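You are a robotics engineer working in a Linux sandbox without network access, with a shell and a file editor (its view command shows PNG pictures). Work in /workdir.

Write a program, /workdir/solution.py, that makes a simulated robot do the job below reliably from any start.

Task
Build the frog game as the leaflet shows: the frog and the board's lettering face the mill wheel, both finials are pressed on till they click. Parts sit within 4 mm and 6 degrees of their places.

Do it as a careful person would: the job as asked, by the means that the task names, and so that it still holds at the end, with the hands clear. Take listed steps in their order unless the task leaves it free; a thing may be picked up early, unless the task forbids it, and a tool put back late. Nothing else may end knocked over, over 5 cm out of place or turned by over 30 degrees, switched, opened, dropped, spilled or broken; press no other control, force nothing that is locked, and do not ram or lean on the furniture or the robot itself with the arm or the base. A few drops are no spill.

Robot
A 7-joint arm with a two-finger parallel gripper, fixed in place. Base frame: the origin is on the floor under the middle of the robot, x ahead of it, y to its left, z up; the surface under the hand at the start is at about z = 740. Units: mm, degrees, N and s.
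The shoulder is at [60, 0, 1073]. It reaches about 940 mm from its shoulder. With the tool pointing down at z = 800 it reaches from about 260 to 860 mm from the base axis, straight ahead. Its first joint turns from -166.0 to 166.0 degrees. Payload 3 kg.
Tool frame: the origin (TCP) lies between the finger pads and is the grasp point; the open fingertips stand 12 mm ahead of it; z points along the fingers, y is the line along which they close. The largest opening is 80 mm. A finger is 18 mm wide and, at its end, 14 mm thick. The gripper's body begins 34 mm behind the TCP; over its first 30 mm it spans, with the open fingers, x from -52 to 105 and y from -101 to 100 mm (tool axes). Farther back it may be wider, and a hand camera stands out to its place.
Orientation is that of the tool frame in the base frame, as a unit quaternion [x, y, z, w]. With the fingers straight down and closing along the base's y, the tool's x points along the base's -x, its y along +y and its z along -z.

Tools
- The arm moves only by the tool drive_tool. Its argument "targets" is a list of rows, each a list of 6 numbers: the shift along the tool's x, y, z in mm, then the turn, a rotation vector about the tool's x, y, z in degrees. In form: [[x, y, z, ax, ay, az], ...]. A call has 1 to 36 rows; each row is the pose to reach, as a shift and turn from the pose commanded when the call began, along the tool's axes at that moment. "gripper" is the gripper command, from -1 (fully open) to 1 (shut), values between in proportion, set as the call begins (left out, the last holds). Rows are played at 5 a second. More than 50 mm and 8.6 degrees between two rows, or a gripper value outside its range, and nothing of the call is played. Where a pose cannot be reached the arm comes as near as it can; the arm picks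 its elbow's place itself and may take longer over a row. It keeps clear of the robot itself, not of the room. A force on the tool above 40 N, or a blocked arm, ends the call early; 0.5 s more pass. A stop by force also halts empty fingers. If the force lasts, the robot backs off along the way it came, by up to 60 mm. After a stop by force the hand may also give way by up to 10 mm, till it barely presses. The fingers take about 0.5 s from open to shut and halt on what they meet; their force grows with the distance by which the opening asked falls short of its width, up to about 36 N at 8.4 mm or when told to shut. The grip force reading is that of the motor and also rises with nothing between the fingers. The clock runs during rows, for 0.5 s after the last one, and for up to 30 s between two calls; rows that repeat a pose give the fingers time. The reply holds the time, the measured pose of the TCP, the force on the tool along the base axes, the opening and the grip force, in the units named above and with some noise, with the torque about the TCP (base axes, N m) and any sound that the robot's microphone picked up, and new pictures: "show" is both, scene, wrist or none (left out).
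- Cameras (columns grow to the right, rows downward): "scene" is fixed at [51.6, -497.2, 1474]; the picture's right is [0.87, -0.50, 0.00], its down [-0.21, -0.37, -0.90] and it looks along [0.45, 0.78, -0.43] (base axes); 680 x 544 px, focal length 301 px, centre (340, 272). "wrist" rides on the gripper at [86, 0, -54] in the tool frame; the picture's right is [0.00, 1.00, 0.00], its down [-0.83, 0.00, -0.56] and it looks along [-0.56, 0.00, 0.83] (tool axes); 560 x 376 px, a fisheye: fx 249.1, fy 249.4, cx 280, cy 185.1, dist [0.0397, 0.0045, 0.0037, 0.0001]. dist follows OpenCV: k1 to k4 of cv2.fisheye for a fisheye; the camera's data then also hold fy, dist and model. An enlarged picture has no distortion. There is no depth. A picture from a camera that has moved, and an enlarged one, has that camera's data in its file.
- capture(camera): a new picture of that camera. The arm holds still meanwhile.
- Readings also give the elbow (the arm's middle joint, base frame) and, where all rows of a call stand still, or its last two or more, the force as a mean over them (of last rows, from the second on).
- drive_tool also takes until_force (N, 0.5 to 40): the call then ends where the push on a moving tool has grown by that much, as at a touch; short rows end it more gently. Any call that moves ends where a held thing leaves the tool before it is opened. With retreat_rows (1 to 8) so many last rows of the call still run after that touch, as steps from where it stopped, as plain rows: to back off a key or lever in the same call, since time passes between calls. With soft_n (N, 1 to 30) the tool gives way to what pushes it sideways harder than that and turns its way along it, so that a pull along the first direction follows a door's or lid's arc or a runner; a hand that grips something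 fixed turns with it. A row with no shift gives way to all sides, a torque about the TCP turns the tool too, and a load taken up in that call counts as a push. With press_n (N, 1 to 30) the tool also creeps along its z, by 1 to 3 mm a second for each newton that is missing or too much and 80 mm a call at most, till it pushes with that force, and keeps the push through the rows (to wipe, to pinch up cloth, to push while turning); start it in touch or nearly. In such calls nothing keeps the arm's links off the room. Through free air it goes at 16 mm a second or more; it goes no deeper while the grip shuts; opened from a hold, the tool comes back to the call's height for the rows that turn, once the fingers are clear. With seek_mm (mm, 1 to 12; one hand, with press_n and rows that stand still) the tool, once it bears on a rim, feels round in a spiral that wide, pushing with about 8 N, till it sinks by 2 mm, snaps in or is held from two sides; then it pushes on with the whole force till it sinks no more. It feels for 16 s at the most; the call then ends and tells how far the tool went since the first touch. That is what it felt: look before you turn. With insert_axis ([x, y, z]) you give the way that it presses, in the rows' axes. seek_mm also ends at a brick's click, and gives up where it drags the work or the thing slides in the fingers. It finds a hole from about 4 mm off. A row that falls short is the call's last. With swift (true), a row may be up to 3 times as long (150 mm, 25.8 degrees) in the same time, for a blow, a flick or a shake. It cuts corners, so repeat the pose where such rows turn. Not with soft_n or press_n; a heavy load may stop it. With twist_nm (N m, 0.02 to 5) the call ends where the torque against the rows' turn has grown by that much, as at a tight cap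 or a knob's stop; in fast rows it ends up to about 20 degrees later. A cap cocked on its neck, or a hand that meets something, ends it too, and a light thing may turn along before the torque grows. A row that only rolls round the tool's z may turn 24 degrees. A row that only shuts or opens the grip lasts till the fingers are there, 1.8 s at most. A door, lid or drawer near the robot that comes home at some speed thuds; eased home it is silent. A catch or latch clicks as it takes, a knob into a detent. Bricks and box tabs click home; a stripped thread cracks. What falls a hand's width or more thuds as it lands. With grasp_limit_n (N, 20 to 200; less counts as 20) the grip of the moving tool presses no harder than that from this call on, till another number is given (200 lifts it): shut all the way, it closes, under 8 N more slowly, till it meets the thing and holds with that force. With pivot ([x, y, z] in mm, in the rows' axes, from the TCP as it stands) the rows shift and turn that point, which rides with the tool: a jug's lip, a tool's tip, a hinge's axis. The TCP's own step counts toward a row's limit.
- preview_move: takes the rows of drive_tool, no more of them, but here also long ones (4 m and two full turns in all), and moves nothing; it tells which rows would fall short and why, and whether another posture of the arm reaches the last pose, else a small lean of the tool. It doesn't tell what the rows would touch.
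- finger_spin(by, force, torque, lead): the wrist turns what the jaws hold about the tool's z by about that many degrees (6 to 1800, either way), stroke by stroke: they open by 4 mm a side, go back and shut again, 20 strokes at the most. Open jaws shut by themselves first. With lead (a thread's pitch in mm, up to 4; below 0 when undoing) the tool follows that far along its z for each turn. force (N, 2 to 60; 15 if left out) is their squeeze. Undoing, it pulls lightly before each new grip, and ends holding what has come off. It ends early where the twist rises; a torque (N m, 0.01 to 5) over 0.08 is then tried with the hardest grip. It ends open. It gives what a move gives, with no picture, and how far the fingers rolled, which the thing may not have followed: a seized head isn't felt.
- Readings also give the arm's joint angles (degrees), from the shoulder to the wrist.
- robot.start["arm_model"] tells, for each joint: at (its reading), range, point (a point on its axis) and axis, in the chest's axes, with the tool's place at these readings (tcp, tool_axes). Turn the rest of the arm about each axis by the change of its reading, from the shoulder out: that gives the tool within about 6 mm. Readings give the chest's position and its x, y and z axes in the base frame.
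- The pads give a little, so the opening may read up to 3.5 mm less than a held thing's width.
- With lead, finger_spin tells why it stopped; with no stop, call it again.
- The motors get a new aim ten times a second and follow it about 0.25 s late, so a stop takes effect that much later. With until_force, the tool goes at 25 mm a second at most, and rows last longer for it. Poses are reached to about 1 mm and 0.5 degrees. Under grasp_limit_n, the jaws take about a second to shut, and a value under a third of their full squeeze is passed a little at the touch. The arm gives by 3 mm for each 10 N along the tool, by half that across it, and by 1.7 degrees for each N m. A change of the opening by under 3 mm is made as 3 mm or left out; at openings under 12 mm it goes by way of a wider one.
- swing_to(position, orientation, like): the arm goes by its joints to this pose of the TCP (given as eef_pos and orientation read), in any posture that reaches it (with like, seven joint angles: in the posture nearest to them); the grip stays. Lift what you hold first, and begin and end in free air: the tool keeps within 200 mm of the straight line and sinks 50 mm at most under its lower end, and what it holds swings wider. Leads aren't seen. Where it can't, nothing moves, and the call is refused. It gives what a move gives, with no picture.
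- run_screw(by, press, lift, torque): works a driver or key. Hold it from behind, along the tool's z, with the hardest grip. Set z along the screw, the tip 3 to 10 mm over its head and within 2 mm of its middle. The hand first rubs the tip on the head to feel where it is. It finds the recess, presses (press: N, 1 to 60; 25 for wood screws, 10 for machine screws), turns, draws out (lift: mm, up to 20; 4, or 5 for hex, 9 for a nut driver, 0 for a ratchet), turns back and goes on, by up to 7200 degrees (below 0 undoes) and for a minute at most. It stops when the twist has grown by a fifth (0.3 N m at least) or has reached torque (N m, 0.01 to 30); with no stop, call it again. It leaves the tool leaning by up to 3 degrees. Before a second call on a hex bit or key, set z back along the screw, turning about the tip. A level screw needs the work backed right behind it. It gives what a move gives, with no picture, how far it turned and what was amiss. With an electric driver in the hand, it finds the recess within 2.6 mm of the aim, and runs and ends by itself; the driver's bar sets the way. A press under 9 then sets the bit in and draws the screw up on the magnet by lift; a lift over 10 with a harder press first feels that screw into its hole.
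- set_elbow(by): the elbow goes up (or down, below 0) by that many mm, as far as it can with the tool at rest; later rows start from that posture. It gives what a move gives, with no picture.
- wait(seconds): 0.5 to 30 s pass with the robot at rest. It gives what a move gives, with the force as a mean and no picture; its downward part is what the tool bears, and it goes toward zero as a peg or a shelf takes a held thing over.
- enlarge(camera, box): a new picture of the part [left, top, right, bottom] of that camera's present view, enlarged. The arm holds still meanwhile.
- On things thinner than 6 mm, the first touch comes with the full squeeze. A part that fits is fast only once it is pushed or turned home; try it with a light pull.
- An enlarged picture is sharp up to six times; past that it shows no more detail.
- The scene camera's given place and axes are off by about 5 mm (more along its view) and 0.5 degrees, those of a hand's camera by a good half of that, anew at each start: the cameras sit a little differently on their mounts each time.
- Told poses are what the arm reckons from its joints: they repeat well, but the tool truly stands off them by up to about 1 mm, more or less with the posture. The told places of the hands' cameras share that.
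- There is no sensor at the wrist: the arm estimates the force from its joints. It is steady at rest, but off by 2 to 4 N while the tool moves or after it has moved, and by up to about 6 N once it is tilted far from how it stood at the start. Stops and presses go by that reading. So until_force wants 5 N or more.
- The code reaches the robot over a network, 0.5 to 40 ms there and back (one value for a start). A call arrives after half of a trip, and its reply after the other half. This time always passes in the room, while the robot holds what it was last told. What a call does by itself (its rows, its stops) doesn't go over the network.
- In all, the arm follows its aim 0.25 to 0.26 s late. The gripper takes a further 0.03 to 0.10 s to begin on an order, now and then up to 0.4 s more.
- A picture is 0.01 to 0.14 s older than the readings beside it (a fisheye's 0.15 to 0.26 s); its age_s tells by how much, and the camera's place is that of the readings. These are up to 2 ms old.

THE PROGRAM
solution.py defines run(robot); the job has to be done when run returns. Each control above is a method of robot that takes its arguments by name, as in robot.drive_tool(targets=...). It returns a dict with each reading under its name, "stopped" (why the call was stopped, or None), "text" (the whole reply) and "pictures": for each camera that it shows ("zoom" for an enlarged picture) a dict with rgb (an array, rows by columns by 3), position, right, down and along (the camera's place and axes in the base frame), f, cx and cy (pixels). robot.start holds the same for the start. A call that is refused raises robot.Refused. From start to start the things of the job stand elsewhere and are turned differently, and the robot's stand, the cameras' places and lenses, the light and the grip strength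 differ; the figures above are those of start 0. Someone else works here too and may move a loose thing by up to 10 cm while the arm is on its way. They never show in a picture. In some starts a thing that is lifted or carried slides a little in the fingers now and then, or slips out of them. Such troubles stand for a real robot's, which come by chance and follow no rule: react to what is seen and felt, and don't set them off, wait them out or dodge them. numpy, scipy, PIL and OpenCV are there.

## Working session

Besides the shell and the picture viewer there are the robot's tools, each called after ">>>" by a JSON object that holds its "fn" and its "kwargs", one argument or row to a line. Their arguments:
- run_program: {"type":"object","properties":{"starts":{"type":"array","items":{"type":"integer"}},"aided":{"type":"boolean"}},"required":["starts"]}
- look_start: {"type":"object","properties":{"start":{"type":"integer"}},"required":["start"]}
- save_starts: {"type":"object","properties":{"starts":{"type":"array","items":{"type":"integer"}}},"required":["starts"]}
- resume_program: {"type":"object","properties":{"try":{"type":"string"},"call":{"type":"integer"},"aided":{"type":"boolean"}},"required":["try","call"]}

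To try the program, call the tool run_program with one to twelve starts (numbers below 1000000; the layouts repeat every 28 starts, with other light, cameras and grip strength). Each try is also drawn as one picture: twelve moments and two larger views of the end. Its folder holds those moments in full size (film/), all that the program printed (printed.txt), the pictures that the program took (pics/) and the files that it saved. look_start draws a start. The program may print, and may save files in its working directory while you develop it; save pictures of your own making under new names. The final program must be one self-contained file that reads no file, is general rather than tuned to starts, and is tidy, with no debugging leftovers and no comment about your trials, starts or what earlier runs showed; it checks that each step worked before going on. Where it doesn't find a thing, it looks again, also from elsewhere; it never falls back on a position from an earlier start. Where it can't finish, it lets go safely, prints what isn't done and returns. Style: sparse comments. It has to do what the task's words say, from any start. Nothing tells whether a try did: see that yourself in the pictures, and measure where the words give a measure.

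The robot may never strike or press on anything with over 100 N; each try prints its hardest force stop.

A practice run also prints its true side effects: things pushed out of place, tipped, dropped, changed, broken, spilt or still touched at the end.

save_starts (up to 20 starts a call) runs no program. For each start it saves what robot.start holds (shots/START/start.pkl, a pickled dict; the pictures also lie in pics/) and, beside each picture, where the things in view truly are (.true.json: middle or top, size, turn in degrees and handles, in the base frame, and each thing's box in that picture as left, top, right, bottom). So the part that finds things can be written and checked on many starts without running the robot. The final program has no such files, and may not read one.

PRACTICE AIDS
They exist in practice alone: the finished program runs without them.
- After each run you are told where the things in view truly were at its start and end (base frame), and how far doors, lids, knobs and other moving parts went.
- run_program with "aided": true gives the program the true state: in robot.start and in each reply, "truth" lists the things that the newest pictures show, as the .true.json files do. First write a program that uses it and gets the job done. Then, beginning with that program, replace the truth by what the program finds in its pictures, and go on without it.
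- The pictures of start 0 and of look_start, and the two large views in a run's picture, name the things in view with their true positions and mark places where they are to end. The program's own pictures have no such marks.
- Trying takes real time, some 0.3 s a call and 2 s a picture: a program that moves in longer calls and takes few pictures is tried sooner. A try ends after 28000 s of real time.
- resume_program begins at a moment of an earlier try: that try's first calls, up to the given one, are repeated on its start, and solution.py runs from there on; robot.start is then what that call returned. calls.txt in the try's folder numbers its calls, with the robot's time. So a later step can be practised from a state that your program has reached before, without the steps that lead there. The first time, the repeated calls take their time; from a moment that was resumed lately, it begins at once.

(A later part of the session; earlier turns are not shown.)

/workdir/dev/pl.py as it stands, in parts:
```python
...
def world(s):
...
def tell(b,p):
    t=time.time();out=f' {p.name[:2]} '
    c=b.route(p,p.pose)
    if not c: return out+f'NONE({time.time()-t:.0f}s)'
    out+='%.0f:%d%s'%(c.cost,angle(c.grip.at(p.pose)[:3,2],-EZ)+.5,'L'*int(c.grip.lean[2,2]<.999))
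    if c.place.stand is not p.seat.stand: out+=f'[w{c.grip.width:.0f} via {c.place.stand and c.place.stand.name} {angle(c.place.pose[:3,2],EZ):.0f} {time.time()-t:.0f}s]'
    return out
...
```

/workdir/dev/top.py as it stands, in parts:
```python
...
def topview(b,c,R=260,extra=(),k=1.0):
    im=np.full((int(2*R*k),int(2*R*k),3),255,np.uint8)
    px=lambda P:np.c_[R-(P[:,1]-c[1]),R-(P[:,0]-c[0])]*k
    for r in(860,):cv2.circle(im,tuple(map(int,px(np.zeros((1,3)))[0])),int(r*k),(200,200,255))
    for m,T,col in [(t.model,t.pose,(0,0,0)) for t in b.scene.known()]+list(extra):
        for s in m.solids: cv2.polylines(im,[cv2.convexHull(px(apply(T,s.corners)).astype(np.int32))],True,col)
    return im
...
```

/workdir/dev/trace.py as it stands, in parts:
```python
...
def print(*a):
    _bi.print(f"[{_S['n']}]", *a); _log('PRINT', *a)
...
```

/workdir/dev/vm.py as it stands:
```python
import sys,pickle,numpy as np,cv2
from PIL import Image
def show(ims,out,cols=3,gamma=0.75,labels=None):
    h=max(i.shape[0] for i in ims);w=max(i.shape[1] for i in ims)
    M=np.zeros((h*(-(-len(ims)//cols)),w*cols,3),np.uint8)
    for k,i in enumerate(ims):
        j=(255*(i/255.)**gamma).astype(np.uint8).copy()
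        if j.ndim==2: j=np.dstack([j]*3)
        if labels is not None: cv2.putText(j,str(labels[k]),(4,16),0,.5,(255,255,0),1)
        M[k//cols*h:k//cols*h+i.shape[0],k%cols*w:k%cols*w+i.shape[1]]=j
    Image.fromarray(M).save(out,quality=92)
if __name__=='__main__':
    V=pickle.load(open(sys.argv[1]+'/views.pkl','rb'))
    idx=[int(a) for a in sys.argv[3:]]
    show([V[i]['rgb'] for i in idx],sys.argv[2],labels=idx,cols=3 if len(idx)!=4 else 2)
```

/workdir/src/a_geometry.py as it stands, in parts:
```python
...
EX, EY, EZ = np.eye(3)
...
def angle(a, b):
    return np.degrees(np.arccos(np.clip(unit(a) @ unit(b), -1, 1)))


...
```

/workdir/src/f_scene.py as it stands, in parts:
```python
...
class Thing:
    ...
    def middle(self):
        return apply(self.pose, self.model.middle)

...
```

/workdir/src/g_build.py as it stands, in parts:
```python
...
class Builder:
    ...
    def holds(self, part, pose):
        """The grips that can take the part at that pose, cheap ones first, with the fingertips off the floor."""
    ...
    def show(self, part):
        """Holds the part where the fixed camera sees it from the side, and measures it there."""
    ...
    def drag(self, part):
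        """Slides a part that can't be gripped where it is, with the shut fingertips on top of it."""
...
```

```bash
cd /workdir && cat src/f_scene.py | tail -n +151
```

```text
                  and norm((apply(p.pose, model.middle) - part.hint)[:2]) < 40]
        if not places:
            return False
        middle = apply(places[0].pose, model.middle)
        views = [self.arm.zoom(middle, model.radius + 45), *self.side_views(middle, model.radius + 45)]
        fits = []
        for place in places:
            slides = np.outer(range(-28, 29, 2) if place.stand is self.rack else [0], place.stand.pose[:3, 1])
            T = rank(model, [place.pose @ turn for turn in part.kind.alike], slides, views, screens, 2)[0][1]
            fits.append(fit(model, T, views, (1, 1, 0.5, 1, 1, 1), screens))
        found, place = max(zip(fits, places), key=lambda pair: pair[0].evidence)
        if found.merit > SURE and found.count > 60:
            part.put(found.pose, place.stand)
            part.fallen = False
        return not part.fallen

    def gather_leads(self, part, centre, radius):
        """Notes where a part that fell seems to lie, flat or aslant, to be checked from another side."""
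        model, screens, leads = part.model, self.screens(part), []

        def examine(point, reach, views, tilts, sigma):
            rests = [shift(*point) @ resting(model, tilt @ turn) for turn in part.kind.lies for tilt in tilts]
            leads.append((search(model, rests, reach, views, screens, sigma), views))
            leads.sort(key=lambda lead: -lead[0].evidence * (0.2 + self.vacant(part, lead[0].pose)))

        def unsure():
            return not (leads and leads[0][0].merit > SURE and leads[0][0].evidence > 45 and self.vacant(part, leads[0][0].pose))

        for point, reach in self.sightings(part, centre, radius):
            if unsure():
                size = model.radius + reach + 15
                examine(point, reach, [self.arm.zoom(point + 15 * EZ, size), *self.side_views(point, size)], [SAME], LEVEL)
        for slant, (lead, views) in itertools.product((0, 25, 50, 80, 115)[:4 + (part.kind is FROG)], leads[:2]):
            if unsure():
                tilts = [rz(-a) @ rx(slant) @ rz(a) for a in range(0, 360, 45 if slant else 360)]
                middle = apply(lead.pose, model.middle)
                examine([*middle[:2], self.floor(middle)], 10 + 0.4 * model.radius, views, tilts, FREE)
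        part.leads += [lead for lead in leads[:3] if lead[0].merit > 0.24]
        return False

    def follow_leads(self, part):
        model, screens, leads, part.leads = part.model, self.screens(part), part.leads, []
        for lead, views in sorted(leads, key=lambda lead: -lead[0].evidence):
            view = self.arm.zoom(apply(lead.pose, model.middle), model.radius + 25)
            found = self.rest(part, triangulate(model, lead.pose, [*views, view], FREE, screens), [*views, view])
            check = fit(model, found.pose, [view], (0.4,) * 6, screens, reaches=(1.5, 0.8, 0.6))
            if check.count < 45:
                part.leads.append((lead, views))
            elif min(found.merit, check.merit) > SEEN and found.evidence > 40 and self.vacant(part, found.pose):
                part.put(found.pose)
                part.views = [*views, view]
                return True
        return False

    def rest(self, part, aslant, views):
        """The fit of the part lying flat, unless the views clearly favour the one aslant."""
        flat = levelled(part.model, part.kind.usual(aslant.pose), self.floor(apply(aslant.pose, part.model.middle)))
        found = fit(part.model, flat, views, LEVEL, self.screens(part))
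        return aslant if aslant.evidence > 1.2 * found.evidence else found

    def vacant(self, thing, pose):
        others = [t for t in self.known(thing) if t.carrier is not thing]
        return all(norm(apply(pose, thing.model.middle) - t.middle) > 12 and distance(thing.model, pose, t.model, t.pose, 0) > -5
                   for t in others)

    def refresh(self):
        """Follows up things under the hand that are no longer where they were. True if there were any."""
        moved, view = False, self.arm.view()
        for thing in self.known(self.leaflet):
            model, screens = self.outline(thing)
            empty = thing.kind in (RACK, HOLDER) and model is thing.model
            if not (thing.carrier or empty or thing.fallen) and angle(view.pose[:3, 3] - thing.middle, EZ) < 55:
                before, found = thing.pose, fit(model, thing.pose, [view], LEVEL, screens)
                if found.count > 30 and (found.merit < SEEN or apart(before, found.pose)[0] > 6):
                    moved |= self.spot(thing, thing.middle, 150 + model.radius, SURE) and apart(before, thing.pose)[0] > 4
        return moved

    def measure(self, part):
        """Takes a close look at a part that is about to be gripped. False if it lies otherwise than was thought."""
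        view, before, screens = self.arm.zoom(part.middle, part.model.radius + 12), part.pose, self.screens(part)
        if part.carrier:
            self.measure_stand(part.carrier, view)
        sigma = (1, 1, 0.1, 0.1, 0.1, 2) if part.carrier else (8, 8, 0.1, 0.1, 0.1, 15)
        if part.fallen:
            views = [view, *part.views]
            part.put(self.rest(part, fit(part.model, before, views, FREE, screens), views).pose)
        found = fit(part.model, part.pose, [view], sigma, screens)
        if found.merit < SURE and not part.carrier:
            turned = search(part.model, [before], 12, [view], screens)
            found = turned if turned.evidence > 1.25 * found.evidence else found
        if found.merit < SEEN:
            part.lose()
            raise Trouble("it is not where it was")
        part.put(found.pose, part.carrier)
        return apart(before, part.pose)[1] < 8

    def measure_held(self, part, stand=None):
        """Sees how the part sits between the fingers. False if it has moved there and can't be seen well."""
        hand, model, screens, views = self.arm.pose, part.model, self.screens(part), self.close_ups(part, stand)
        chunky = part.kind in (FROG, WHEEL, FINIAL)
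        firm = (0.7, 0.7, 0.5, 4, 4, 4) if chunky else (0.5, 0.6, 0.4, 2.5 if part.kind is HOOP else 0.5, 0.6, 0.8)
        kept = fit(model, hand @ part.gripped, views, firm, screens, hand)
        across = part.local[1, :3]
        square = across * [1, 1, 0] if part.kind is FINIAL and abs(across[2]) < 0.7 else nearest_axis(across)
        starts = [rx(a) @ part.local for a in (range(-24, 25, 8) if part.kind is HOOP else [0])]
        starts += [onto(part.local[:3, :3] @ square, EY) @ part.local] * int(angle(across, square) > 4)
        turned = [hand @ ry(s * a) @ start for s in SIDES for a in (1, 4, 8, 13, 19, 27, 37, 50) for start in starts]
        pivot = hand @ ry(heading([-hand[2, 2], -hand[2, 0]]))
        slid = rank(model, turned, np.outer(range(-6, 15 if chunky else 31, 2), pivot[:3, 2]), views, screens, 2)
        loose = np.maximum(firm, (1.5, 0, 4, 6 if part.kind is HOOP else 0, 4, 0))
        best = max((fit(model, T, views, loose, screens, pivot) for _, T in [(0, part.pose), *slid[:5]]), key=lambda f: f.evidence)
        moved = best.evidence > 1.3 * kept.evidence
        if moved:
            part.gripped = inv(hand) @ best.pose
        part.put((best if moved else kept).pose, self.arm)
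        return chunky or not moved or any(self.exposure(part, hand, view) > 0.2 for view in views[1:])

    def exposure(self, part, hand, view):
        """How well the view would show the held part from the side."""
        T = hand @ part.local
        share = view.shows(apply(T, part.model.wire), self.screens(part)).mean()
        return share * abs(unit(hand[:3, 3] - view.pose[:3, 3]) @ hand[:3, 1])

    def measure_stand(self, stand, view):
        model, screens = self.outline(stand)
        sigma = (1, 1, 0.2, 1, 1, 1.5) if stand.kind is POST else LEVEL
        found = fit(model, stand.pose, [self.arm.view(), view], sigma, screens, stand.pose)
        if found.merit < 0.25:
            (stand.carrier or stand).lose()
            raise Trouble(f"the {stand.name} is not where it was")
        stand.put(found.pose, stand.carrier)

    def confirm(self, part):
        """Whether the part is seen to sit in its seat."""
        seat, screens, views = part.seat.pose, self.screens(part), self.close_ups(part)
        spins = [rx(a) for a in range(0, 90, 15)] if part.kind is WHEEL else [SAME]
        found = max((fit(part.model, seat @ spin, views, (1, 1, 1, 3, 3, 3), screens) for spin in spins), key=lambda f: f.merit)
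        off = norm(apply(found.pose, part.model.middle) - apply(seat, part.model.middle))
        axes = {"mill wheel": [0], "finial": [2]}.get(part.name, [0, 2])
        return found.merit > SEEN and off < 3.5 and all(angle(found.pose[:3, k], seat[:3, k]) < 5 for k in axes)

    def clearings(self, part):
        points = self.table.pose[:3, 3] + grid(600, 20)
        inside, free = self.inland(points), self.elbow_room(part, points)
        score = np.minimum(free, 150) - 0.15 * abs(norm(points[:, :2], axis=1) - 560)
        found = []
        for k in np.argsort(-score):
            p = points[k]
            if inside[k] > 0.2 * part.model.radius and free[k] > 45 and self.floor(p) == p[2]:
                found += [p] * all(norm(p - other) > 70 for other in found)
        return found[:3]

    def is_free(self, part, place):
        return all(distance(part.model, place.pose, *other, 15) >= 15 for other in self.screens(part, place.stand))

    def free_slots(self, part):
        return [p for kind, p in self.slots if kind is part.kind and p.stand.pose is not None and self.is_free(part, p)]

    def stopovers(self, part):
        places = [Place(None, shift(*p) @ resting(part.model, turn), 0, 3.0) for p in self.clearings(part) for turn in part.kind.stands]
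        return self.free_slots(part) + [p for p in places if self.is_free(part, p)]

    def inland(self, points):
        """How far the points lie within the ground that things were seen to stand on."""
        bounds = ConvexHull(self.ground).equations
        return -(points[..., :2] @ bounds[:, :2].T + bounds[:, 2]).max(-1)

    def elbow_room(self, part, points):
        return KDTree(np.vstack([apply(T, model.wire)[:, :2] for model, T in self.screens(part)])).query(points[..., :2])[0]

    def room(self, hand, T, things, limit):
        """Distances from the hand at that pose to the bench and to each of the things."""
        return np.array([bottom(hand, T) - BENCH_Z, *(distance(hand, T, *thing, limit) for thing in things)]).clip(None, limit)
```

```bash
cd /workdir && cat src/g_build.py
```

```text
# ---------------------------------------------------------------- the job

HOVER = 55.0


@dataclass
class Move:
    grip: Grip
    place: Place
    cost: float


class Builder:
    def __init__(self, robot):
        self.arm = Arm(robot)
        self.scene = Scene(self.arm)
        self.kinematics = self.arm.kinematics

    def must(self, went_well):
        part = self.scene.held()
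        if part and self.arm.gap < 3:
            part.lose()
            self.arm.set_gap(80 if self.aloft(self.arm.pose)[2, 3] < self.arm.pose[2, 3] + 20 else 20)
            raise Trouble("it slipped out of the fingers")
        if not went_well:
            raise Trouble(f"the arm was stopped: {self.arm.stopped}")

    def aloft(self, T, extra=0.0):
        """The pose over T at which the hand and its load pass over everything on the bench."""
        scene, part = self.scene, self.scene.held()
        skyline = max([BENCH_Z + 135] + [top(t.model, t.pose) for t in scene.known(part, scene.leaflet)])
        lowest = min(bottom(hand_model(80), T), bottom(part.model, T @ part.local) if part else np.inf)
        return raised(T, max(0.0, skyline + 25 + extra - lowest))

    def travel(self, goal):
        """Goes up, and over everything to above the goal."""
        arm, part, leaflet = self.arm, self.scene.held(), self.scene.leaflet
        load = [(hand_model(80), SAME)] + ([(part.model, part.local)] if part else [])
        seeds = np.array([arm.joints, self.kinematics.inverse([goal])[0][0]])
        for extra, inward in ((0, 0), (25, 0), (25, 30), (60, 30), (110, 60), (160, 120)):
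            ends = [self.aloft(T, extra) for T in (arm.pose, goal)]
            ends = [shift(*-inward * unit(T[:3, 3] * [1, 1, 0])) @ T for T in ends]
            joints, cost = self.kinematics.inverse(ends, seeds)
            path = self.kinematics.forward(np.linspace(*joints, 16))[0]
            gaps = [min(distance(m, T @ local, leaflet.model, leaflet.pose, 25) for m, local in load)
                    for T in path] if leaflet.pose is not None else [25]
            sag = max(self.aloft(T)[2, 3] - T[2, 3] for T in path)
            if np.isfinite(cost[1]) and sag < 10 and min(gaps) >= min(gaps[0], gaps[-1]) - 2:
                break
        else:
            raise Trouble("there is no free way there")
        if ends[0][2, 3] > arm.pose[2, 3] + 3:
            self.must(arm.follow(line(arm.pose, self.aloft(arm.pose), 30) + line(self.aloft(arm.pose), ends[0], 30)))
        self.must(arm.swing(joints[1]))
        if extra:
            self.must(arm.drive(self.aloft(goal)))

    def vantages(self, target, choices, height=1150.0):
        """Reachable tool poses that look at the target, for pairs of a turn and a tilt of the hand."""
        poses = []
        for turn, tilt in choices:
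            R = rz(heading(target - self.kinematics.shoulder) + turn) @ ry(tilt) @ DOWN
            ray = apply(R @ ry(-24), EZ)
            poses.append(shift(*(target + ray * (height - target[2]) / ray[2])) @ R @ shift(*-self.arm.mount[:3, 3]))
        return [T for T, cost in zip(poses, self.kinematics.inverse(poses)[1]) if np.isfinite(cost)]

    def find(self, thing):
        """Looks for a thing from here, then from elsewhere."""
        scene, arm = self.scene, self.arm
        ahead = apply(rz(heading(arm.pose[:3, 3])), [650, 0, BENCH_Z])
        middle = ahead if scene.table.pose is None else scene.table.pose[:3, 3]
        if thing is scene.leaflet:
            thing.hint = middle + 300 * unit(middle * [1, 1, 0])
        centre, radius = (middle, 560) if thing.hint is None else (thing.hint, 250 + thing.model.radius)
        thing.leads = []
        if scene.spot(thing, centre, radius):
            return
        sweep = [apply(rz(heading(middle) + a), [r, 0, BENCH_Z]) for a, r in ((0, 680), (-28, 680), (25, 700), (-50, 560))]
        for target in sweep if thing.hint is None else [thing.hint, *sweep]:
            for T in self.vantages(target, ((0, 10), (180, 25), (90, 10), (-90, 10), (0, -10)))[:4 if target is thing.hint else 2]:
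                self.travel(T)
                if scene.spot(thing, target, 400):
                    return
        raise Trouble(f"the {thing.name} is nowhere to be seen")

    def calibrate(self):
        """Views the table from several sides to learn how the camera sits on the hand."""
        arm, table, views = self.arm, self.scene.table, []
        for choices in (((100, 0), (80, 10), (60, 0)), ((180, 25), (140, 25)), ((-100, 0), (-80, 10), (-60, 0)),
                        ((0, -12),), ((0, 18), (0, 8), (0, 0))):
            for T in self.vantages(table.middle, choices, 1130)[:1]:
                self.travel(T)
                views.append(arm.zoom(table.middle, 190))
        pose, strain = calibrate(arm.camera, TABLE.model, table.pose, views)
        if strain > 6:
            arm.camera.error = SAME
            table.lose()
            raise Trouble("the views of the game table don't agree")
        table.put(pose)

    def survey(self):
        scene = self.scene
        self.find(scene.table)
        overview = self.arm.watch(scene.table.middle, 380)
        self.calibrate()
        for thing in scene.fixtures + scene.parts:
            if thing.pose is None:
                self.find(thing)
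        scene.align_cameras(overview)

    def effort(self, poses, lift):
        """The cost of reaching each pose and the one that far above it."""
        if not poses:
            return [], np.zeros(0)
        joints, cost = self.kinematics.inverse(poses)
        return joints, cost + self.kinematics.inverse(list(map(raised, poses, np.broadcast_to(lift, len(poses)))), joints)[1]

    def crowding(self, T, joints, gap, things, least=1.0):
        """The cost of how near the hand and wrist come to things on the way down to the pose."""
        hand, room = hand_model(round(gap)), 12
        for height in (0, 15, 40, 90, 160):
            room = np.minimum(room, self.scene.room(hand, raised(T, height), things, 12))
            if room.min() < least:
                return np.inf
        _, (points,), (axes,) = self.kinematics.forward(joints[None])
        wrist = np.array([points[5] + k * 55 * axes[5] - back * axes[4] for k in (-1, 0, 1) for back in (0, 90, 180)])
        if any(model.clearance(apply(inv(P), wrist), 70) < 60 + least for model, P in things):
            return np.inf
        return 2 * np.sum((1 - room / 12) ** 2)

    def holds(self, part, pose):
        """The grips that can take the part at that pose, cheap ones first, with the fingertips off the floor."""
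        scene, others = self.scene, self.scene.screens(part)
        found = [g for g in part.kind.grips if (T := pose @ g.pose)[2, 2] < -0.55 and abs(T[2, 1]) < 0.5]
        joints, costs = self.effort([g.at(pose) for g in found], HOVER)
        costs += [g.cost for g in found]
        for k in np.argsort(costs)[:np.isfinite(costs).sum()]:
            grip, fingers = found[k], gripper_model(round(found[k].opening))
            least = max(0.0, bottom(part.model, pose) + 2 - bottom(fingers, pose @ grip.pose))
            for short in np.arange(least, 11.5, 2.5):
                if scene.room(fingers, raised(grip.at(pose), short), others, 2).min() >= 1:
                    grip = replace(grip, pose=inv(pose) @ raised(pose @ grip.pose, short), by_tips=short > 7)
                    cost = costs[k] + (short - least) / 3 + self.crowding(grip.at(pose), joints[k], grip.opening, [*others, (part.model, pose)])
                    if np.isfinite(cost):
                        yield replace(grip, cost=cost)
                    break

    def plan(self, part, places, pose=None):
        """A cheap move to one of the places, for the part lying at the pose or else as it is held."""
        held, others = pose is None, self.scene.screens(part)
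        options = iter([Grip(inv(part.local), self.arm.gap)]) if held else self.holds(part, pose)
        places = [replace(p, local=p.local @ turn) for p in places for turn in part.kind.alike]
        best = Move(None, None, np.inf)
        while places and not best.grip and (batch := list(itertools.islice(options, 12))):
            pairs = [(g, p, T) for p in places for g in batch if (T := p.pose @ g.pose)[2, 2] < -0.45 and abs(T[2, 1]) < 0.6]
            joints, costs = self.effort([T for _, _, T in pairs], [p.depth + (10 if held else 25) for _, p, _ in pairs])
            costs += [g.cost + p.cost + 2 * abs(T[2, 1]) for g, p, T in pairs]
            for k in np.argsort(costs)[:300]:
                grip, place, T = pairs[k]
                if costs[k] < best.cost - 0.1:
                    cost = costs[k] + self.crowding(T, joints[k], grip.width + 10, others, -1.5 if held else 1.0)
                    best = min(best, Move(grip, place, cost), key=lambda move: move.cost)
        return best if best.grip else None

    def route(self, part, pose):
        """The next move toward the seat: straight there, or else by way of places for a new grip."""
        direct = self.plan(part, [part.seat], pose)
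        if direct and not part.detour:
            return direct
        if pose is None and (move := self.plan(part, part.bound_for)):
            return move
        goals, spare = [part.seat], self.scene.stopovers(part)
        for _ in range(2):
            onward = [(p, self.plan(part, goals, p.pose)) for p in spare]
            goals = [replace(p, cost=p.cost + move.cost) for p, move in onward if move]
            spare = [p for p, move in onward if not move]
            if move := self.plan(part, goals, pose):
                return move
        return direct

    def share_seats(self, part):
        """Lets twins trade seats if that makes for easier moves."""
        def cost(part, seat):
            move = self.plan(part, [seat], part.pose)
            return move.cost if move else 15

        for twin in self.scene.known(part):
            if twin.kind is part.kind and not twin.seated:
                if cost(part, twin.seat) + cost(twin, part.seat) < cost(part, part.seat) + cost(twin, twin.seat) - 0.5:
                    part.seat, twin.seat = twin.seat, part.seat

    def walled_in(self, part):
        """Whether a part that can be taken now would be out of reach once its turn has come."""
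        def cost():
            return min((grip.cost for grip in itertools.islice(self.holds(part, part.pose), 6)), default=np.inf)

        now = cost()
        earlier = {p: (p.carrier, p.local) for p in self.scene.parts if p.kind is not FINIAL}
        for p in earlier:
            p.carrier, p.local = p.seat.stand, p.seat.local
        later = cost()
        for p in earlier:
            p.carrier, p.local = earlier[p]
        return later > now + 4

    def pick(self, part, grip):
        arm, scene = self.arm, self.scene
        self.travel(grip.at(part.pose))
        if scene.refresh():
            return
        self.must(arm.drive(raised(grip.at(part.pose), HOVER), 12, gripper=1 - grip.opening / 40))
        if not scene.measure(part):
            return
        self.must(arm.settle(grip.at(part.pose), (35, 4, 0)))
        if grip.by_tips:
            arm.drive(raised(arm.pose, -6), 1, until_force=6)
            arm.rise(0.8)
        arm.set_gap(0)
        if abs(arm.gap - grip.width) > 3.5:
            arm.set_gap(grip.opening)
            raise Trouble("the fingers did not close on it")
        place = Place(part.carrier, part.local, 0)
        way = 24 * (part.pose @ grip.lean @ inv(part.pose))[:3, 2]
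        part.put(part.pose @ grip.lean, arm)
        part.gripped = gripped = part.local
        part.fallen = False
        start = arm.pose
        self.must(arm.drive(shift(*way) @ start, 6))
        scene.measure_held(part, place.stand)
        if apart(inv(gripped), inv(part.local))[0] > 7:
            arm.drive(start, 3, until_force=7)
            self.release(part, place)
            raise Trouble("it slid in the fingers")

    def release(self, part, place):
        arm = self.arm
        arm.set_gap(arm.gap + 10)
        part.put(place.pose, place.stand)
        self.must(arm.follow([arm.pose @ shift(z=-8)] + line(arm.pose @ shift(z=-8), raised(arm.pose, HOVER), 15)))

    def lower(self, aim, depth):
        """Lines up over a place and goes down till the part bears on something."""
        arm = self.arm
        if arm.settle(aim, depth + np.array([9, 5.5, 2.5])):
            way = [arm.pose]
            for height, step in ((max(depth - 5, 1), 1), (np.clip(depth - 5, 1, 12), 5), (-5, 1.5)):
                way += line(way[-1], raised(aim, height), step)
            arm.follow(way[1:], until_force=7)
        self.must(True)

    def show(self, part):
        """Holds the part where the fixed camera sees it from the side, and measures it there."""
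        arm, scene = self.arm, self.scene
        spots = [arm.pose[:3, 3], *(t.middle for t in scene.known() if t.kind in (TABLE, RACK, HOLDER)), *scene.clearings(part)]
        poses = [self.aloft(shift(*p[:2]) @ rz(a) @ shift(*-arm.pose[:3, 3]) @ arm.pose) for p in spots for a in range(0, 360, 30)]
        joints, costs = self.kinematics.inverse(poses)
        for k in np.flatnonzero(np.isfinite(costs)):
            arm.fixed.screens = arm.body(poses[k], joints[k])
            costs[k] += norm(joints[k] - arm.joints) / 100 - 12 * min(scene.exposure(part, poses[k], arm.fixed), 0.4)
        self.travel(poses[np.argmin(costs)])
        scene.measure_held(part)

    def line_up(self, part, place, shown):
        """Brings the held part over the place and measures both. False if the move has to be planned anew."""
        arm, scene, before = self.arm, self.scene, part.local
        if apart(raised(place.pose, place.depth), part.pose)[0] > 30:
            self.travel(place.pose @ inv(part.local))
            if scene.refresh():
                return False
        self.must(arm.drive(raised(place.pose @ inv(part.local), place.depth + 26), 12))
        if place.stand:
            scene.measure_stand(place.stand, arm.zoom(apply(place.pose, [0, 0, min(place.depth - 20, 0)]), 70))
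        if not scene.measure_held(part, place.stand) and not shown:
            self.show(part)
            return apart(before, part.local)[1] < 8 and self.line_up(part, place, True)
        return apart(before, part.local)[1] < 8

    def lodge(self, part, place):
        arm, clicks = self.arm, self.arm.clicks
        for attempt, offset in enumerate([(0, 0), (0, 0), (1.5, 0), (-1.5, 0), (0, 1.5), (0, -1.5)]):
            if not self.line_up(part, place, attempt > 0):
                return
            self.lower(place.pose @ shift(*offset) @ inv(part.local), place.depth)
            if abs(part.pose[2, 3] - place.pose[2, 3]) < 3.2:
                part.clicked, part.detour = arm.clicks > clicks, False
                return self.release(part, part.seat if place.stand is part.seat.stand else place)
            self.must(arm.rise(place.pose[2, 3] + place.depth + 20 - part.pose[2, 3], 8))
            if attempt % 3 == 0 and part.kind not in (FROG, WHEEL, FINIAL):
                before = part.local
                self.show(part)
                if apart(before, part.local)[1] > 8:
                    raise Trouble("it turned in the fingers")
        part.detour = not part.detour
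        raise Trouble("it doesn't go into its place")

    def ways_out(self, part):
        """Level shifts along which a part can slide, first those after which it can be gripped."""
        scene, model, pose = self.scene, part.model, part.pose
        others = [(m, T, min(distance(model, pose, m, T, 3), 3) - 2) for m, T in scene.screens(part)]
        ways = []
        for direction in circle(1, 24):
            for length in range(10, 151, 10):
                way = length * direction
                if scene.inland(part.middle + way) < min(scene.inland(part.middle), 0) - 1:
                    break
                if any(distance(model, shift(*way) @ pose, m, T, 3) < least for m, T, least in others):
                    break
                ways += [way] * (length in (20, 40, 70, 110, 150))

        def gain(way):
            end = part.middle + way
            return min(scene.elbow_room(part, end), 120) - 0.25 * norm(way) - max(0, norm(end[:2]) - 800)

        ways.sort(key=gain, reverse=True)
        for way in ways[:25]:
            end = levelled(model, shift(*way) @ pose, scene.floor(part.middle + way))
            if next(self.holds(part, end), None):
                yield way
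        yield from ways[:25]

    def drag(self, part):
        """Slides a part that can't be gripped where it is, with the shut fingertips on top of it."""
        arm, scene, pose, others, touches = self.arm, self.scene, part.pose, self.scene.screens(part), []
        for k, core in enumerate(apply(pose, part.kind.cores)):
            crown = next(p for h in range(200) if part.model.clearance(apply(inv(pose), [p := core + h * EZ]), 1) > 0)
            touches += [(k + abs(tilt) / 30, shift(*crown) @ rz(a) @ DOWN @ ry(tilt) @ shift(9 * np.sign(tilt), 0, -12))
                        for a in range(0, 360, 15) for tilt in (0, 15, -15, 30, -30, 45, -45)]
        extra, poses = zip(*touches)
        joints, costs = self.effort(poses, HOVER)
        costs += [e + self.crowding(T, q, 0, others) if np.isfinite(c) else c for e, T, q, c in zip(extra, poses, joints, costs)]
        choices = np.argsort(costs)[:min(40, np.isfinite(costs).sum())]
        for way, k in ((way, k) for way in (self.ways_out(part) if len(choices) else ()) for k in choices):
            path = line(poses[k], shift(*way) @ poses[k], 20)
            if all(c + self.crowding(T, q, 0, others) < np.inf for T, q, c in zip(path, *self.kinematics.inverse(path, joints[k]))):
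                break
        else:
            part.lose()
            raise Trouble("there is no way to get at it")
        self.travel(poses[k])
        self.must(arm.drive(raised(poses[k], HOVER), 12, gripper=0))
        if not scene.measure(part):
            return
        touch = shift(*part.middle - apply(pose, part.model.middle)) @ poses[k]
        arm.set_gap(0)
        self.must(arm.settle(touch, (35, 20)))
        arm.drive(raised(touch, -10), 1.5, until_force=6)
        arm.drive(shift(*way) @ arm.pose, 4.5, press_n=7, insert_axis=(-arm.pose[2, :3]).tolist())
        part.put(shift(*way) @ part.pose)
        part.lose()
        self.must(arm.rise(HOVER, 10))
        arm.drive(self.aloft(arm.pose), gripper=-1)

    def press(self, part):
        """Pushes a finial down with the shut fingertips till it clicks."""
        arm, scene, clicks = self.arm, self.scene, self.arm.clicks
        crown = apply(part.pose, [0, 0, 34])
        poses = [shift(*crown) @ rz(heading(crown)) @ ry(-lean) @ rz(a) @ DOWN @ shift(z=-12)
                 for lean in (0, 8, 16) for a in range(0, 360, 30)]
        joints, costs = self.effort(poses, 60)
        costs += [angle(T[:3, 2], -EZ) / 5 + self.crowding(T, q, 0, scene.screens(part)) for T, q in zip(poses, joints)]
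        touch = inv(part.pose) @ poses[np.argmin(costs)]
        self.travel(part.pose @ touch)
        if scene.refresh():
            return
        arm.set_gap(0)
        self.must(arm.settle(part.pose @ touch, (20, 12)))
        rest = arm.push
        arm.drive(raised(part.pose @ touch, -5), 2, until_force=12)
        for _ in range(12):
            if arm.clicks > clicks or arm.push - rest > 30 or not arm.rise(-2.5, 1.5):
                break
        part.clicked = arm.clicks > clicks
        self.must(arm.rise(HOVER + 10, 10))
        if not part.clicked:
            raise Trouble("it did not click")

    def inspect(self, parts, here):
        """Makes sure that parts sit in their seats, looking from other sides at those in doubt."""
        scene, table = self.scene, self.scene.table
        doubtful = [part for part in parts if not (here and scene.confirm(part))]
        front = heading(table.pose[:3, 1]) - heading(table.middle - self.kinematics.shoulder)
        for turn in (0, 70, -70, 140, -140):
            if doubtful:
                target = np.mean([part.middle for part in doubtful], axis=0)
                for T in self.vantages(target, [(front + turn + a, tilt) for a in (0, 25, -25) for tilt in (0, 12, -12)], 1130)[:1]:
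                    self.travel(T)
                    scene.refresh()
                    scene.measure_stand(table, self.arm.zoom(table.middle, 190))
                    doubtful = [part for part in doubtful if not scene.confirm(part)]
        for part in doubtful:
            print(f"{part.name}: it is not in its place")
            part.lose()
        return not doubtful

    def advance(self, part):
        """Takes the next step toward seating the part."""
        scene = self.scene
        for thing in scene.fixtures + [part]:
            if thing.pose is None:
                self.find(thing)
        if part.seated:
            return self.press(part)
        pose = None if part is scene.held() else part.pose
        move = self.route(part, pose)
        if move is None and pose is not None:
            return self.drag(part)
        move = move or self.plan(part, scene.stopovers(part))
        if move is None:
            raise Trouble("there is no place to put it")
        if pose is not None:
            part.bound_for = [move.place] * (move.place.stand is not part.seat.stand)
            return self.pick(part, move.grip)
        self.lodge(part, move.place)
        if part.seated:
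            self.inspect([part], here=True)

    def persist(self, name, step, done):
        """Repeats a step till its aim is met, unless it goes wrong too often."""
        troubles = 0
        for _ in range(20):
            if done() or troubles > 5:
                break
            try:
                step()
            except Trouble as trouble:
                print(f"{name}: {trouble}")
                troubles += 1
        return done()

    def install(self, part):
        scene = self.scene
        for finial in scene.known() if part.kind in (POST, BACK) else ():
            if finial.kind is FINIAL and not finial.seated and self.walled_in(finial):
                finial.detour = True
                self.persist(finial.name, lambda: self.advance(finial), lambda: not finial.detour)
        if part.pose is not None and not part.seated:
            self.share_seats(part)
        self.persist(part.name, lambda: self.advance(part), lambda: part.done)

    def build(self):
        self.survey()
        scene = self.scene
        for part in scene.parts:
            self.install(part)
            if scene.held() or (part.kind is POST and not part.done):
                return
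        self.inspect([part for part in scene.parts if part.done], here=False)
        print([part.name for part in scene.parts if not part.done])


def run(robot):
    Builder(robot).build()
```

```bash
cd /workdir && cat dev/trace.py dev/x_drop.py dev/pl.py dev/ed.py dev/res.py lg.sh; cat dev/sr.sh fv.sh
```

```text
# ================= practice-only tracing
import pickle as _pk, time as _tm, traceback as _tb, sys as _sys, builtins as _bi, os as _os
np.set_printoptions(precision=2, suppress=True, linewidth=200)
_S = dict(n=0, t=0, k=0, truth=[], b=None, depth=0, f=None, quiet=0, fits=[])
def _log(*a):
    if _S['f'] is None: _S['f'] = open('log.txt', 'w')
    _bi.print(*a, file=_S['f'], flush=True)
def print(*a):
    _bi.print(f"[{_S['n']}]", *a); _log('PRINT', *a)
class _Robot:
    def __init__(s, r): s.r = r; s.start = r.start; s.Refused = r.Refused
    def __getattr__(s, name):
        def call(**kw):
            try: r = getattr(s.r, name)(**kw)
            except s.r.Refused as e:
                _log('  REFUSED', name, e); raise
            _S['n'] += 1
            if r.get('truth'): _S['truth'] = r['truth']
            if 'eef_pos' in r:
                _S['t'] = r['time']
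                o = {k: (round(v, 2) if isinstance(v, float) else v) for k, v in kw.items() if k not in ('targets', 'position', 'orientation', 'like')}
                snd = ['sound', r['heard']] if 'heard' in r else []
                _log(f"  #{_S['n']} {r['time']:.0f}s {name[:5]}", len(kw.get('targets', [])), o, r['eef_pos'], 'F', r['wrist_force'], 'g', r['finger_gap'], r['stopped'] or '', *snd)
            return r
        return call
def _overlay(view, m, T, screens):
    im = view.lens['rgb'].copy()
    i, o = visible_edges(m, T, view, screens)
    for u, oo in zip(view.project(apply(T, m.points[i])), o):
        cv2.circle(im, (int(u[0] * 16), int(u[1] * 16)), 12, (0, 255, 255) if oo else (0, 0, 255), -1, cv2.LINE_AA, 4)
    return im
def _name(m):
    return next((k.name for k in (TABLE, RACK, HOLDER, LEAFLET, FROG, WHEEL, HOOP, POST, BACK, SIDE, FINIAL) if k.model is m), 'stand')
def _report(tag, model, guess, f, views, screens, pivot=None):
    if f.pose is None: _log(' ', tag, _name(model), 'none'); return
    _S['k'] += 1
    P = shift(*apply(f.pose, model.middle)) if pivot is None else pivot
    c = apply(f.pose, model.middle)
    tr = min([t for t in _S['truth'] if t['name'] == _name(model)], key=lambda t: norm(t['centre'] - c), default='')
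    if tr: tr = f"{(tr['centre'] - c).round(1)} {tr['yaw']:.0f}/{tr.get('tilt')}"
    _log(f"  FIT{_S['k']} {tag} {_name(model)} q={f.quality:.2f}/{f.merit:.2f} n={f.count}", c.round(), f"{heading(f.pose[:3, 0]):.0f}/{angle(f.pose[:3, 2], EZ):.0f}", 'd', '' if guess is None else untwist(inv(P) @ f.pose @ inv(guess) @ P).round(1), 'tr', tr)
    ims = [_overlay(v, model, f.pose, screens) for v in views]
    cv2.imwrite(f"f{_S['k']:03d}.jpg", np.hstack([cv2.resize(i, (i.shape[1] * 440 // i.shape[0], 440), interpolation=cv2.INTER_AREA) for i in ims])[..., ::-1], [1, 80])
    b = _S['b']
    _pk.dump(dict(tag=tag, name=_name(model), guess=guess, pose=f.pose, T=b.arm.pose, gap=b.arm.gap, error=b.arm.camera.error, call=_S['n'],
                  things=[(t.name, t.pose) for t in b.scene.fixtures + b.scene.parts],
                  truth=_S['truth'], joints=b.arm.joints, gripped=b.scene.held() and b.scene.held().gripped, views=[dict(v.lens, error=v.camera.error, fixed=v.camera is not b.arm.camera, screens=[T for _, T in v.screens], rgb=cv2.imencode('.jpg', v.lens['rgb'][..., ::-1], [1, 96, cv2.IMWRITE_JPEG_SAMPLING_FACTOR, cv2.IMWRITE_JPEG_SAMPLING_FACTOR_444])[1]) for v in views]), open(f"f{_S['k']:03d}.pkl", 'wb'))
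_fit, _search = fit, search
def fit(model, guess, views, sigma, screens=(), pivot=None, **kw):
    f = _fit(model, guess, views, sigma, screens, pivot, **kw)
    tag = _sys._getframe(1).f_code.co_name
    _S['fits'].append((f, views, screens, model))
    if tag == 'refresh' and (f.merit > .3 or f.count <= 30) or tag == 'align' and sigma[0] < 1: _log('  ok', _name(model), f'{f.quality:.2f}', f.count, np.array(apart(guess, f.pose)))
    elif not _S['quiet']: _report(tag, model, guess, f, views, screens, pivot)
    return f
def search(model, rests, radius, views, screens, *a):
    _S['quiet'] += 1; f = _search(model, rests, radius, views, screens, *a); _S['quiet'] -= 1
    _report('search', model, None, f, views, screens)
    return f
def _multi(name):
    fn = getattr(Scene, name)
    def w(self, part, *a):
        g = part.pose; _S['fits'] = []; _S['quiet'] += 1
        try: r = fn(self, part, *a)
        finally: _S['quiet'] -= 1
        F = _S['fits']
        F = [f for f in F if f[3] is part.model]
        f = max(F, key=lambda f: f[0].merit) if name == 'confirm' else min(F, key=lambda f: sum(apart(f[0].pose, part.pose)))
        _report(name, part.model, g, *f[:3], None if name == 'confirm' else self.arm.pose)
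        if name == 'confirm' and not r: _log('UNCONFIRMED')
        if name != 'confirm' and f is not F[0]: _log(f'SLID from {F[0][0].merit:.2f} n={F[0][0].count}', r)
        return r
    setattr(Scene, name, w)
_multi('confirm'); _multi('measure_held')
_cal = calibrate
def calibrate(camera, *a, **k):
    r = _cal(camera, *a, **k); _log('CAL', untwist(camera.error), r[0][:3, 3], r[1]); return r
def _wrap(cls, name):
    fn = getattr(cls, name, None)
    if fn is None: return
    def w(self, *a, **k):
        if cls is Builder: _S['b'] = self
        pass
        _log(name.upper(), *[x.name for x in a if isinstance(x, Thing)]); t = _tm.process_time()
        r = fn(self, *a, **k)
        if name == 'route': _log('  ->', None if r is None else (round(float(r.cost), 1), r.grip.pose[:3, 3].round(1), r.grip.pose[:3, 2], r.grip.pose[:3, 0].round(), r.grip.opening, r.place.stand and r.place.stand.name, r.place.pose[:3, 3].round()), f'{_tm.process_time() - t:.1f}s')
        return r
    setattr(cls, name, w)
for _n in 'build find route pick lodge press inspect survey show drag'.split(): _wrap(Builder, _n)
_settle = Arm.settle
def _s(self, goal, heights):
    r = _settle(self, goal, heights); _log('  settled', self.pose[:3, 3] - goal[:3, 3], untwist(inv(goal) @ self.pose)[3:], 'goal', goal[:3, 3], 'q', self.joints.round(0)); return r
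Arm.settle = _s
_run = run
def run(robot):
    t = _tm.time()
    try: _run(_Robot(robot))
    except Exception: _log(_tb.format_exc()); print(_tb.format_exc()[-120:])
    print(f"end {_S['t']:.0f}s real {_tm.time() - t:.0f}s cpu {_tm.process_time():.0f}s")


# forced drops, for practice only
_rng = None
_travel, _dropped = Builder.travel, []
def _t(self, goal):
    global _rng
    _rng = _rng or np.random.default_rng(int(self.arm.lens['rgb'].sum()))
    part = self.scene.held()
    if part and part.kind in DROP and part not in _dropped and _sys._getframe(1).f_code.co_name == 'line_up':
        _dropped.append(part)
        if _rng.random() < CHANCE:
            a, b = self.aloft(self.arm.pose), self.aloft(goal)
            T = shift(*(_rng.choice([0, .3, .6, .9]) * (b - a)[:3, 3])) @ a
            self.arm.drive(a); self.arm.drive(T)
            self.arm.set_gap(self.arm.gap + 14); self.arm.rest(); self.arm.set_gap(0)
            print('FORCED', part.name); self.must(True)
    _travel(self, goal)
Builder.travel = _t
DROP, CHANCE = (FROG, WHEEL, HOOP, POST, SIDE), 0.45
from ld import *
import json
def world(s):
    st=pickle.load(open(f'/workdir/shots/{s}/start.pkl','rb'))
    class R:
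        start=st
        def capture(s,camera): return st
    b=Builder(R());sc=b.scene
    tr=[]
    for f in glob.glob(f'/workdir/shots/{s}/pics/*.true.json'):
        j=json.load(open(f));tr+=j if isinstance(j,list) else j['things']
    tr=list({(t['name'],tuple(t['centre'])):t for t in tr}.values())
    def P(t):
        T=shift(*t['centre'])@rz(t['yaw'])
        if t['name']=='mill wheel': return T
        if t['name']=='finial': T=T@ry(90)
        return T@shift(z=-t['size'][2]/2)
    by=lambda n:[P(t) for t in tr if t['name']==n]
    sc.table.put(by('game table')[0])
    if by('back board'): sc.rack.put(by('back board')[0]@inv(sc.parts[6].local))
    h=by('hoop')
    if len(h)==2: H=h[0].copy();H[:3,3]=(h[0][:3,3]+h[1][:3,3])/2;sc.holder.put(H@shift(0,30,-5.5))
    sc.leaflet.put(pickle.load(open('/workdir/dev/leaf.pkl','rb'))[s])
    for p,T in zip(sc.parts[:1],by('frog')): p.put(raised(T,.5))
    for p,T in zip(sc.parts[1:2],by('mill wheel')): p.put(raised(T,.4))
    for p,T in zip(sc.parts[-2:],by('finial')): p.put(T)
    for t in sc.known(): sc.ground+=list(apply(t.pose,t.model.hull)[:,:2])
    return b
def state(run,k):
    d=load(run,k);b=world(int(run.split('start')[1])%28);sc=b.scene
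    for t,(n,T) in zip(sc.fixtures+sc.parts,d['things']):
        t.carrier=None;t.local=T
    return b,d
def tell(b,p):
    t=time.time();out=f' {p.name[:2]} '
    c=b.route(p,p.pose)
    if not c: return out+f'NONE({time.time()-t:.0f}s)'
    out+='%.0f:%d%s'%(c.cost,angle(c.grip.at(p.pose)[:3,2],-EZ)+.5,'L'*int(c.grip.lean[2,2]<.999))
    if c.place.stand is not p.seat.stand: out+=f'[w{c.grip.width:.0f} via {c.place.stand and c.place.stand.name} {angle(c.place.pose[:3,2],EZ):.0f} {time.time()-t:.0f}s]'
    return out
if __name__=='__main__':
  for s in map(int,sys.argv[1:]) if sys.argv[1:] else range(28):
    b=world(s);out=f'{s:2d}:'
    for p in b.scene.parts:
        if p.kind is POST or p.kind is BACK:
            for f in b.scene.parts[-2:]:
                if b.walled_in(f):
                    m=b.plan(f,b.scene.stopovers(f),f.pose);out+=f' EARLY {m.cost:.0f}';f.put(m.place.pose)
        b.share_seats(p)
        out+=f' {p.name[:4]} ?' if p.pose is None else tell(b,p)
        p.put(p.seat.pose,p.seat.stand)
    print(out,flush=True)
import re,glob
def _f(k): return glob.glob(f'/workdir/src/{k}_*.py')[0] if len(k)==1 else '/workdir/'+k
def rep(k,a,b,n=1):
    s=open(_f(k)).read()
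    assert s.count(a)==n or (n==0 and a in s),(k,a,s.count(a))
    open(_f(k),'w').write(s.replace(a,b))
def fn(k,name,text):
    """replace a def (top level or method) by text"""
    s=open(_f(k)).read()
    ms=list(re.finditer(r'^( *)def '+name+r'\(',s,re.M));assert len(ms)==1,(name,len(ms))
    m=ms[0];ind=len(m[1])
    e=re.compile(r'\n+ {0,%d}[^ \n]'%ind).search(s,m.end())
    end=e.start() if e else len(s.rstrip('\n'))
    start=m.start()
    if not text.strip(): start=len(s[:start].rstrip('\n'))
    open(_f(k),'w').write(s[:start]+text.strip('\n')+s[end:])
import sys,re,glob
for d in sys.argv[1:]:
    L=open(d+'/log.txt').read().split('\n')
    out=[];cur=None
    for l in L:
        if l.startswith('LODGE'): out.append([l[6:8],0,''])
        elif out and "'until_force': 7" in l: out[-1][1]+=1
        elif out and l.startswith('SLID'): out[-1][2]+='s'
        elif out and l.startswith('UNCONF'): out[-1][2]+='u'
    print(d.split('/')[-1],' '.join(f'{a}{b}{c}' for a,b,c in out))
    for l in open(d+'/printed.txt'): print('    ',l.rstrip()[:170])
#!/bin/bash
# brief log
grep -v "^  ok\|wait 0\|^ROUTE" $1/log.txt | grep "^[A-Z]\|FIT\|settled\|stopped\|until_force': [1-8]\|sound\|REFUSED\|->" | sed 's/the force on the tool changed.*pose now lies/../; s/array//g; s/  */ /g; s/ goal \[.*\] q/ q/' | cut -c1-${2:-170}
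#!/bin/bash
# best searches of each FIND
awk '/^FIND/{print} /^PRINT/{if($0!=l)print; l=$0} / search | measure /{split($0,a,"/"); if(a[2]+0>0.3)print}' $1/log.txt | awk '/FORCED|slipped/{f=1} f' | grep -v "measure .*/0 d\|slipped\|^FIND" | sed 's/  */ /g; s/ d \[[^]]*\]//' | cut -c1-130
#!/bin/bash
d=$1; shift; fs=""; for i in "$@"; do fs="$fs $d/f$(printf %03d $i).jpg"; done
python3 - $fs <<'P'
import sys,cv2
sys.path.insert(0,'/workdir/dev')
from vm import show
f=sys.argv[1:]
show([cv2.imread(x)[...,::-1] for x in f],'/workdir/v/a.jpg',min(3,len(f)) if len(f)!=4 else 2,labels=[x[-7:-4] for x in f])
P
```

```bash
cd /workdir && cat dev/ld.py && cat > dev/t1.py <<'E'
from pl import *
class Stop(Exception): pass
def trydrag(b,p):
    def tv(goal):
        f=sys._getframe(1).f_locals
        print('  way',f['way'],'touch',goal[:3,3].round(),'tilt',angle(goal[:3,2],-EZ).round(),'mid',p.middle.round());raise Stop
    b.travel=tv;t=time.time()
    try: b.drag(p)
    except Stop: pass
    except Trouble as e: print('  trouble',e)
    print('  %.1fs'%(time.time()-t))
for s in (0,10):
    b=world(s)
    for f in b.scene.parts[-2:]:
        print(s,f.middle.round(),tell(b,f),'holds',next(b.holds(f,f.pose),None) is not None)
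        trydrag(b,f)
E
cd dev && timeout 550 python3 t1.py
```

```text
import sys,pickle,glob,time
sys.path.insert(0,'/workdir/dev')
for _f in sorted(glob.glob('/workdir/src/[a-z]_*.py')): exec(open(_f).read())
from vm import show
np.set_printoptions(precision=2,suppress=True,linewidth=170)
KIND={k.name:k for k in (TABLE,RACK,HOLDER,LEAFLET,FROG,WHEEL,HOOP,POST,BACK,SIDE,FINIAL)}
def load(run,k):
    d=pickle.load(open(glob.glob(f'/workdir/runs/{run}/f{k:03d}.pkl')[0],'rb'))
    V=[]
    for v in d['views']:
        cam=Camera();cam.error=v.get('error',d['error']);S=v.get('screens',[d['T']])
        S=[(hand_model(round(d['gap'])),S[0])]+[(ROD,T) for T in S[1:]] if v.get('fixed') else [(gripper_model(round(d['gap'])),S[0])]
        V.append(View(dict(v,rgb=cv2.imdecode(v['rgb'],1)[...,::-1].copy()),cam,S))
    d['views']=V
    ref=d['guess'] if d['guess'] is not None else d['pose']
    d['screens']=[(KIND[n].model,T) for n,T in d['things'] if T is not None and not(n==d['name'] and min(apart(T,ref)[0],apart(T,d['pose'])[0])<20)]
    return d
def overlay(view,items,screens=(),s=1):
    im=cv2.resize(view.lens['rgb'],None,fx=s,fy=s,interpolation=cv2.INTER_CUBIC).copy()
    for m,T in items:
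        i,o=visible_edges(m,T,view,screens)
        for u,oo in zip(view.project(apply(T,m.points[i])),o):
            u=(u+.5)*s-.5
            cv2.circle(im,(int(u[0]*16),int(u[1]*16)),10,(0,255,255) if oo else (0,0,255),-1,cv2.LINE_AA,4)
    return im
0 [615. 595. 754.]  fi NONE(45s) holds False
  way [  28.47 -106.25    0.  ] touch [624. 594. 782.] tilt 15.0 mid [615. 595. 754.]
  0.6s
0 [492. 233. 754.]  fi 9:35 holds True
  way [-14.14  14.14   0.  ] touch [488. 233. 780.] tilt 0.0 mid [492. 233. 754.]
  0.9s
10 [851. 273. 754.]  fi 11:17[w26 via None 90 32s] holds True
  way [-60.62 -35.     0.  ] touch [860. 273. 782.] tilt 15.0 mid [851. 273. 754.]
  0.8s
10 [801. 489. 754.]  fi NONE(41s) holds False
  trouble there is no way to get at it
  0.1s
```

```bash
cd /workdir && ls shots/10/pics shots | head -50; cat dev/top.py; cat dev/vm.py
```

```text
shots:
0
1
10
11
12
13
14
15
16
17
18
19
2
20
21
22
23
24
25
26
27
3
4
5
6
7
8
9

shots/10/pics:
000_scene.json
000_scene.png
000_scene.true.json
000_wrist.json
000_wrist.png
000_wrist.true.json
from pl import *
def topview(b,c,R=260,extra=(),k=1.0):
    im=np.full((int(2*R*k),int(2*R*k),3),255,np.uint8)
    px=lambda P:np.c_[R-(P[:,1]-c[1]),R-(P[:,0]-c[0])]*k
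    for r in(860,):cv2.circle(im,tuple(map(int,px(np.zeros((1,3)))[0])),int(r*k),(200,200,255))
    for m,T,col in [(t.model,t.pose,(0,0,0)) for t in b.scene.known()]+list(extra):
        for s in m.solids: cv2.polylines(im,[cv2.convexHull(px(apply(T,s.corners)).astype(np.int32))],True,col)
    return im
def upto(s,i):
    b=world(s)
    for p in b.scene.parts[:i]: p.put(p.seat.pose,p.seat.stand)
    return b,b.scene.parts[i]
if __name__=='__main__':
  ims=[]
  for s,i in((0,9),(2,10),(3,1),(10,10),(13,6),(14,8)):
    b,p=upto(s,i);H=list(b.holds(p,p.pose))
    print(s,p.name,p.middle,norm(p.middle[:2]).round(),len(H),[(g.width,round(g.cost)) for g in H[:5]])
    ims.append(topview(b,p.middle,extra=[(p.model,p.pose,(255,0,0))]))
  show(ims,'/workdir/v/a.jpg',3,1,labels=[0,2,3,10,13,14])
import sys,pickle,numpy as np,cv2
from PIL import Image
def show(ims,out,cols=3,gamma=0.75,labels=None):
    h=max(i.shape[0] for i in ims);w=max(i.shape[1] for i in ims)
    M=np.zeros((h*(-(-len(ims)//cols)),w*cols,3),np.uint8)
    for k,i in enumerate(ims):
        j=(255*(i/255.)**gamma).astype(np.uint8).copy()
        if j.ndim==2: j=np.dstack([j]*3)
        if labels is not None: cv2.putText(j,str(labels[k]),(4,16),0,.5,(255,255,0),1)
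        M[k//cols*h:k//cols*h+i.shape[0],k%cols*w:k%cols*w+i.shape[1]]=j
    Image.fromarray(M).save(out,quality=92)
if __name__=='__main__':
    V=pickle.load(open(sys.argv[1]+'/views.pkl','rb'))
    idx=[int(a) for a in sys.argv[3:]]
    show([V[i]['rgb'] for i in idx],sys.argv[2],labels=idx,cols=3 if len(idx)!=4 else 2)
```

```bash
cd /workdir && cat > dev/t2.py <<'E'
from top import *
ims=[]
for s,i in ((10,10),(0,9)):
    b=world(s);p=b.scene.parts[i]
    ims.append(topview(b,p.middle,R=330,extra=[(p.model,p.pose,(255,0,0))]))
    print(b.kinematics.shoulder)
import PIL.Image as I
ims.append(np.array(I.open('/workdir/shots/10/pics/000_scene.png').convert('RGB')))
show(ims,'/workdir/v/a.jpg',3,1)
E
cd dev && python3 t2.py; cd ..; ./lg.sh runs/016_start38 | grep -n "finial" | head -20
```

```text
[  59.9     0.01 1073.  ]
[  60.1    0.1 1072.7]
25:FIND finial
26: FIT16 search finial q=0.81/0.51 n=120 [802. 488. 754.] -85/90 d tr [-0.8 0.1 0. ] 94/90
27:FIND finial
28: FIT17 search finial q=0.96/0.59 n=155 [851. 271. 754.] 169/90 d tr [-1.2 1.4 0. ] -21/90
93: FIT44 refresh finial q=0.38/0.43 n=39 [849. 273. 754.] 169/90 d [-2.5 2.3 -0. 0. 0. 0.3] tr [ 1.3 -1. 0. ] -21/90
94: FIT45 search finial q=0.63/0.37 n=54 [851. 274. 754.] 108/90 d tr [-1.1 -2.4 0. ] -21/90
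97: FIT46 refresh finial q=0.25/0.31 n=52 [850. 276. 754.] 101/90 d [-1.4 1.3 -0. -0. -0. 1.4] tr [ 0.3 -3.8 0. ] -21/90
98: FIT47 search finial q=0.90/0.66 n=39 [850. 272. 754.] -20/90 d tr [ 0.2 -0. -0. ] -21/90
101: FIT48 refresh finial q=0.39/0.43 n=38 [849. 273. 754.] -24/90 d [-1.3 1.3 -0. 0. 0. 0.1] tr [ 1.5 -1.4 0. ] -21/90
102: FIT49 search finial q=0.90/0.64 n=39 [849. 272. 754.] -9/90 d tr [ 0.6 -0.1 -0. ] -21/90
178:PRINT finial: there is no way to move it
180:PRINT finial: there is no way to move it
182:PRINT finial: there is no way to move it
184:PRINT finial: there is no way to move it
186:PRINT finial: there is no way to move it
188:PRINT finial: there is no way to move it
190:PICK finial
191: FIT85 measure finial q=0.95/0.63 n=152 [849. 272. 754.] -10/90 d [-0.3 0.2 0. -0. -0. 4.8] tr [ 0.9 -0.4 -0. ] -21/90
193: FIT86 measure_held finial q=0.84/0.58 n=137 [849. 272. 778.] -168/91 d [ 0. 0.1 -0. -0.2 -0.6 -0.2] tr [ 1.2 -0.2 -0.4] -4/90
195:LODGE finial
```

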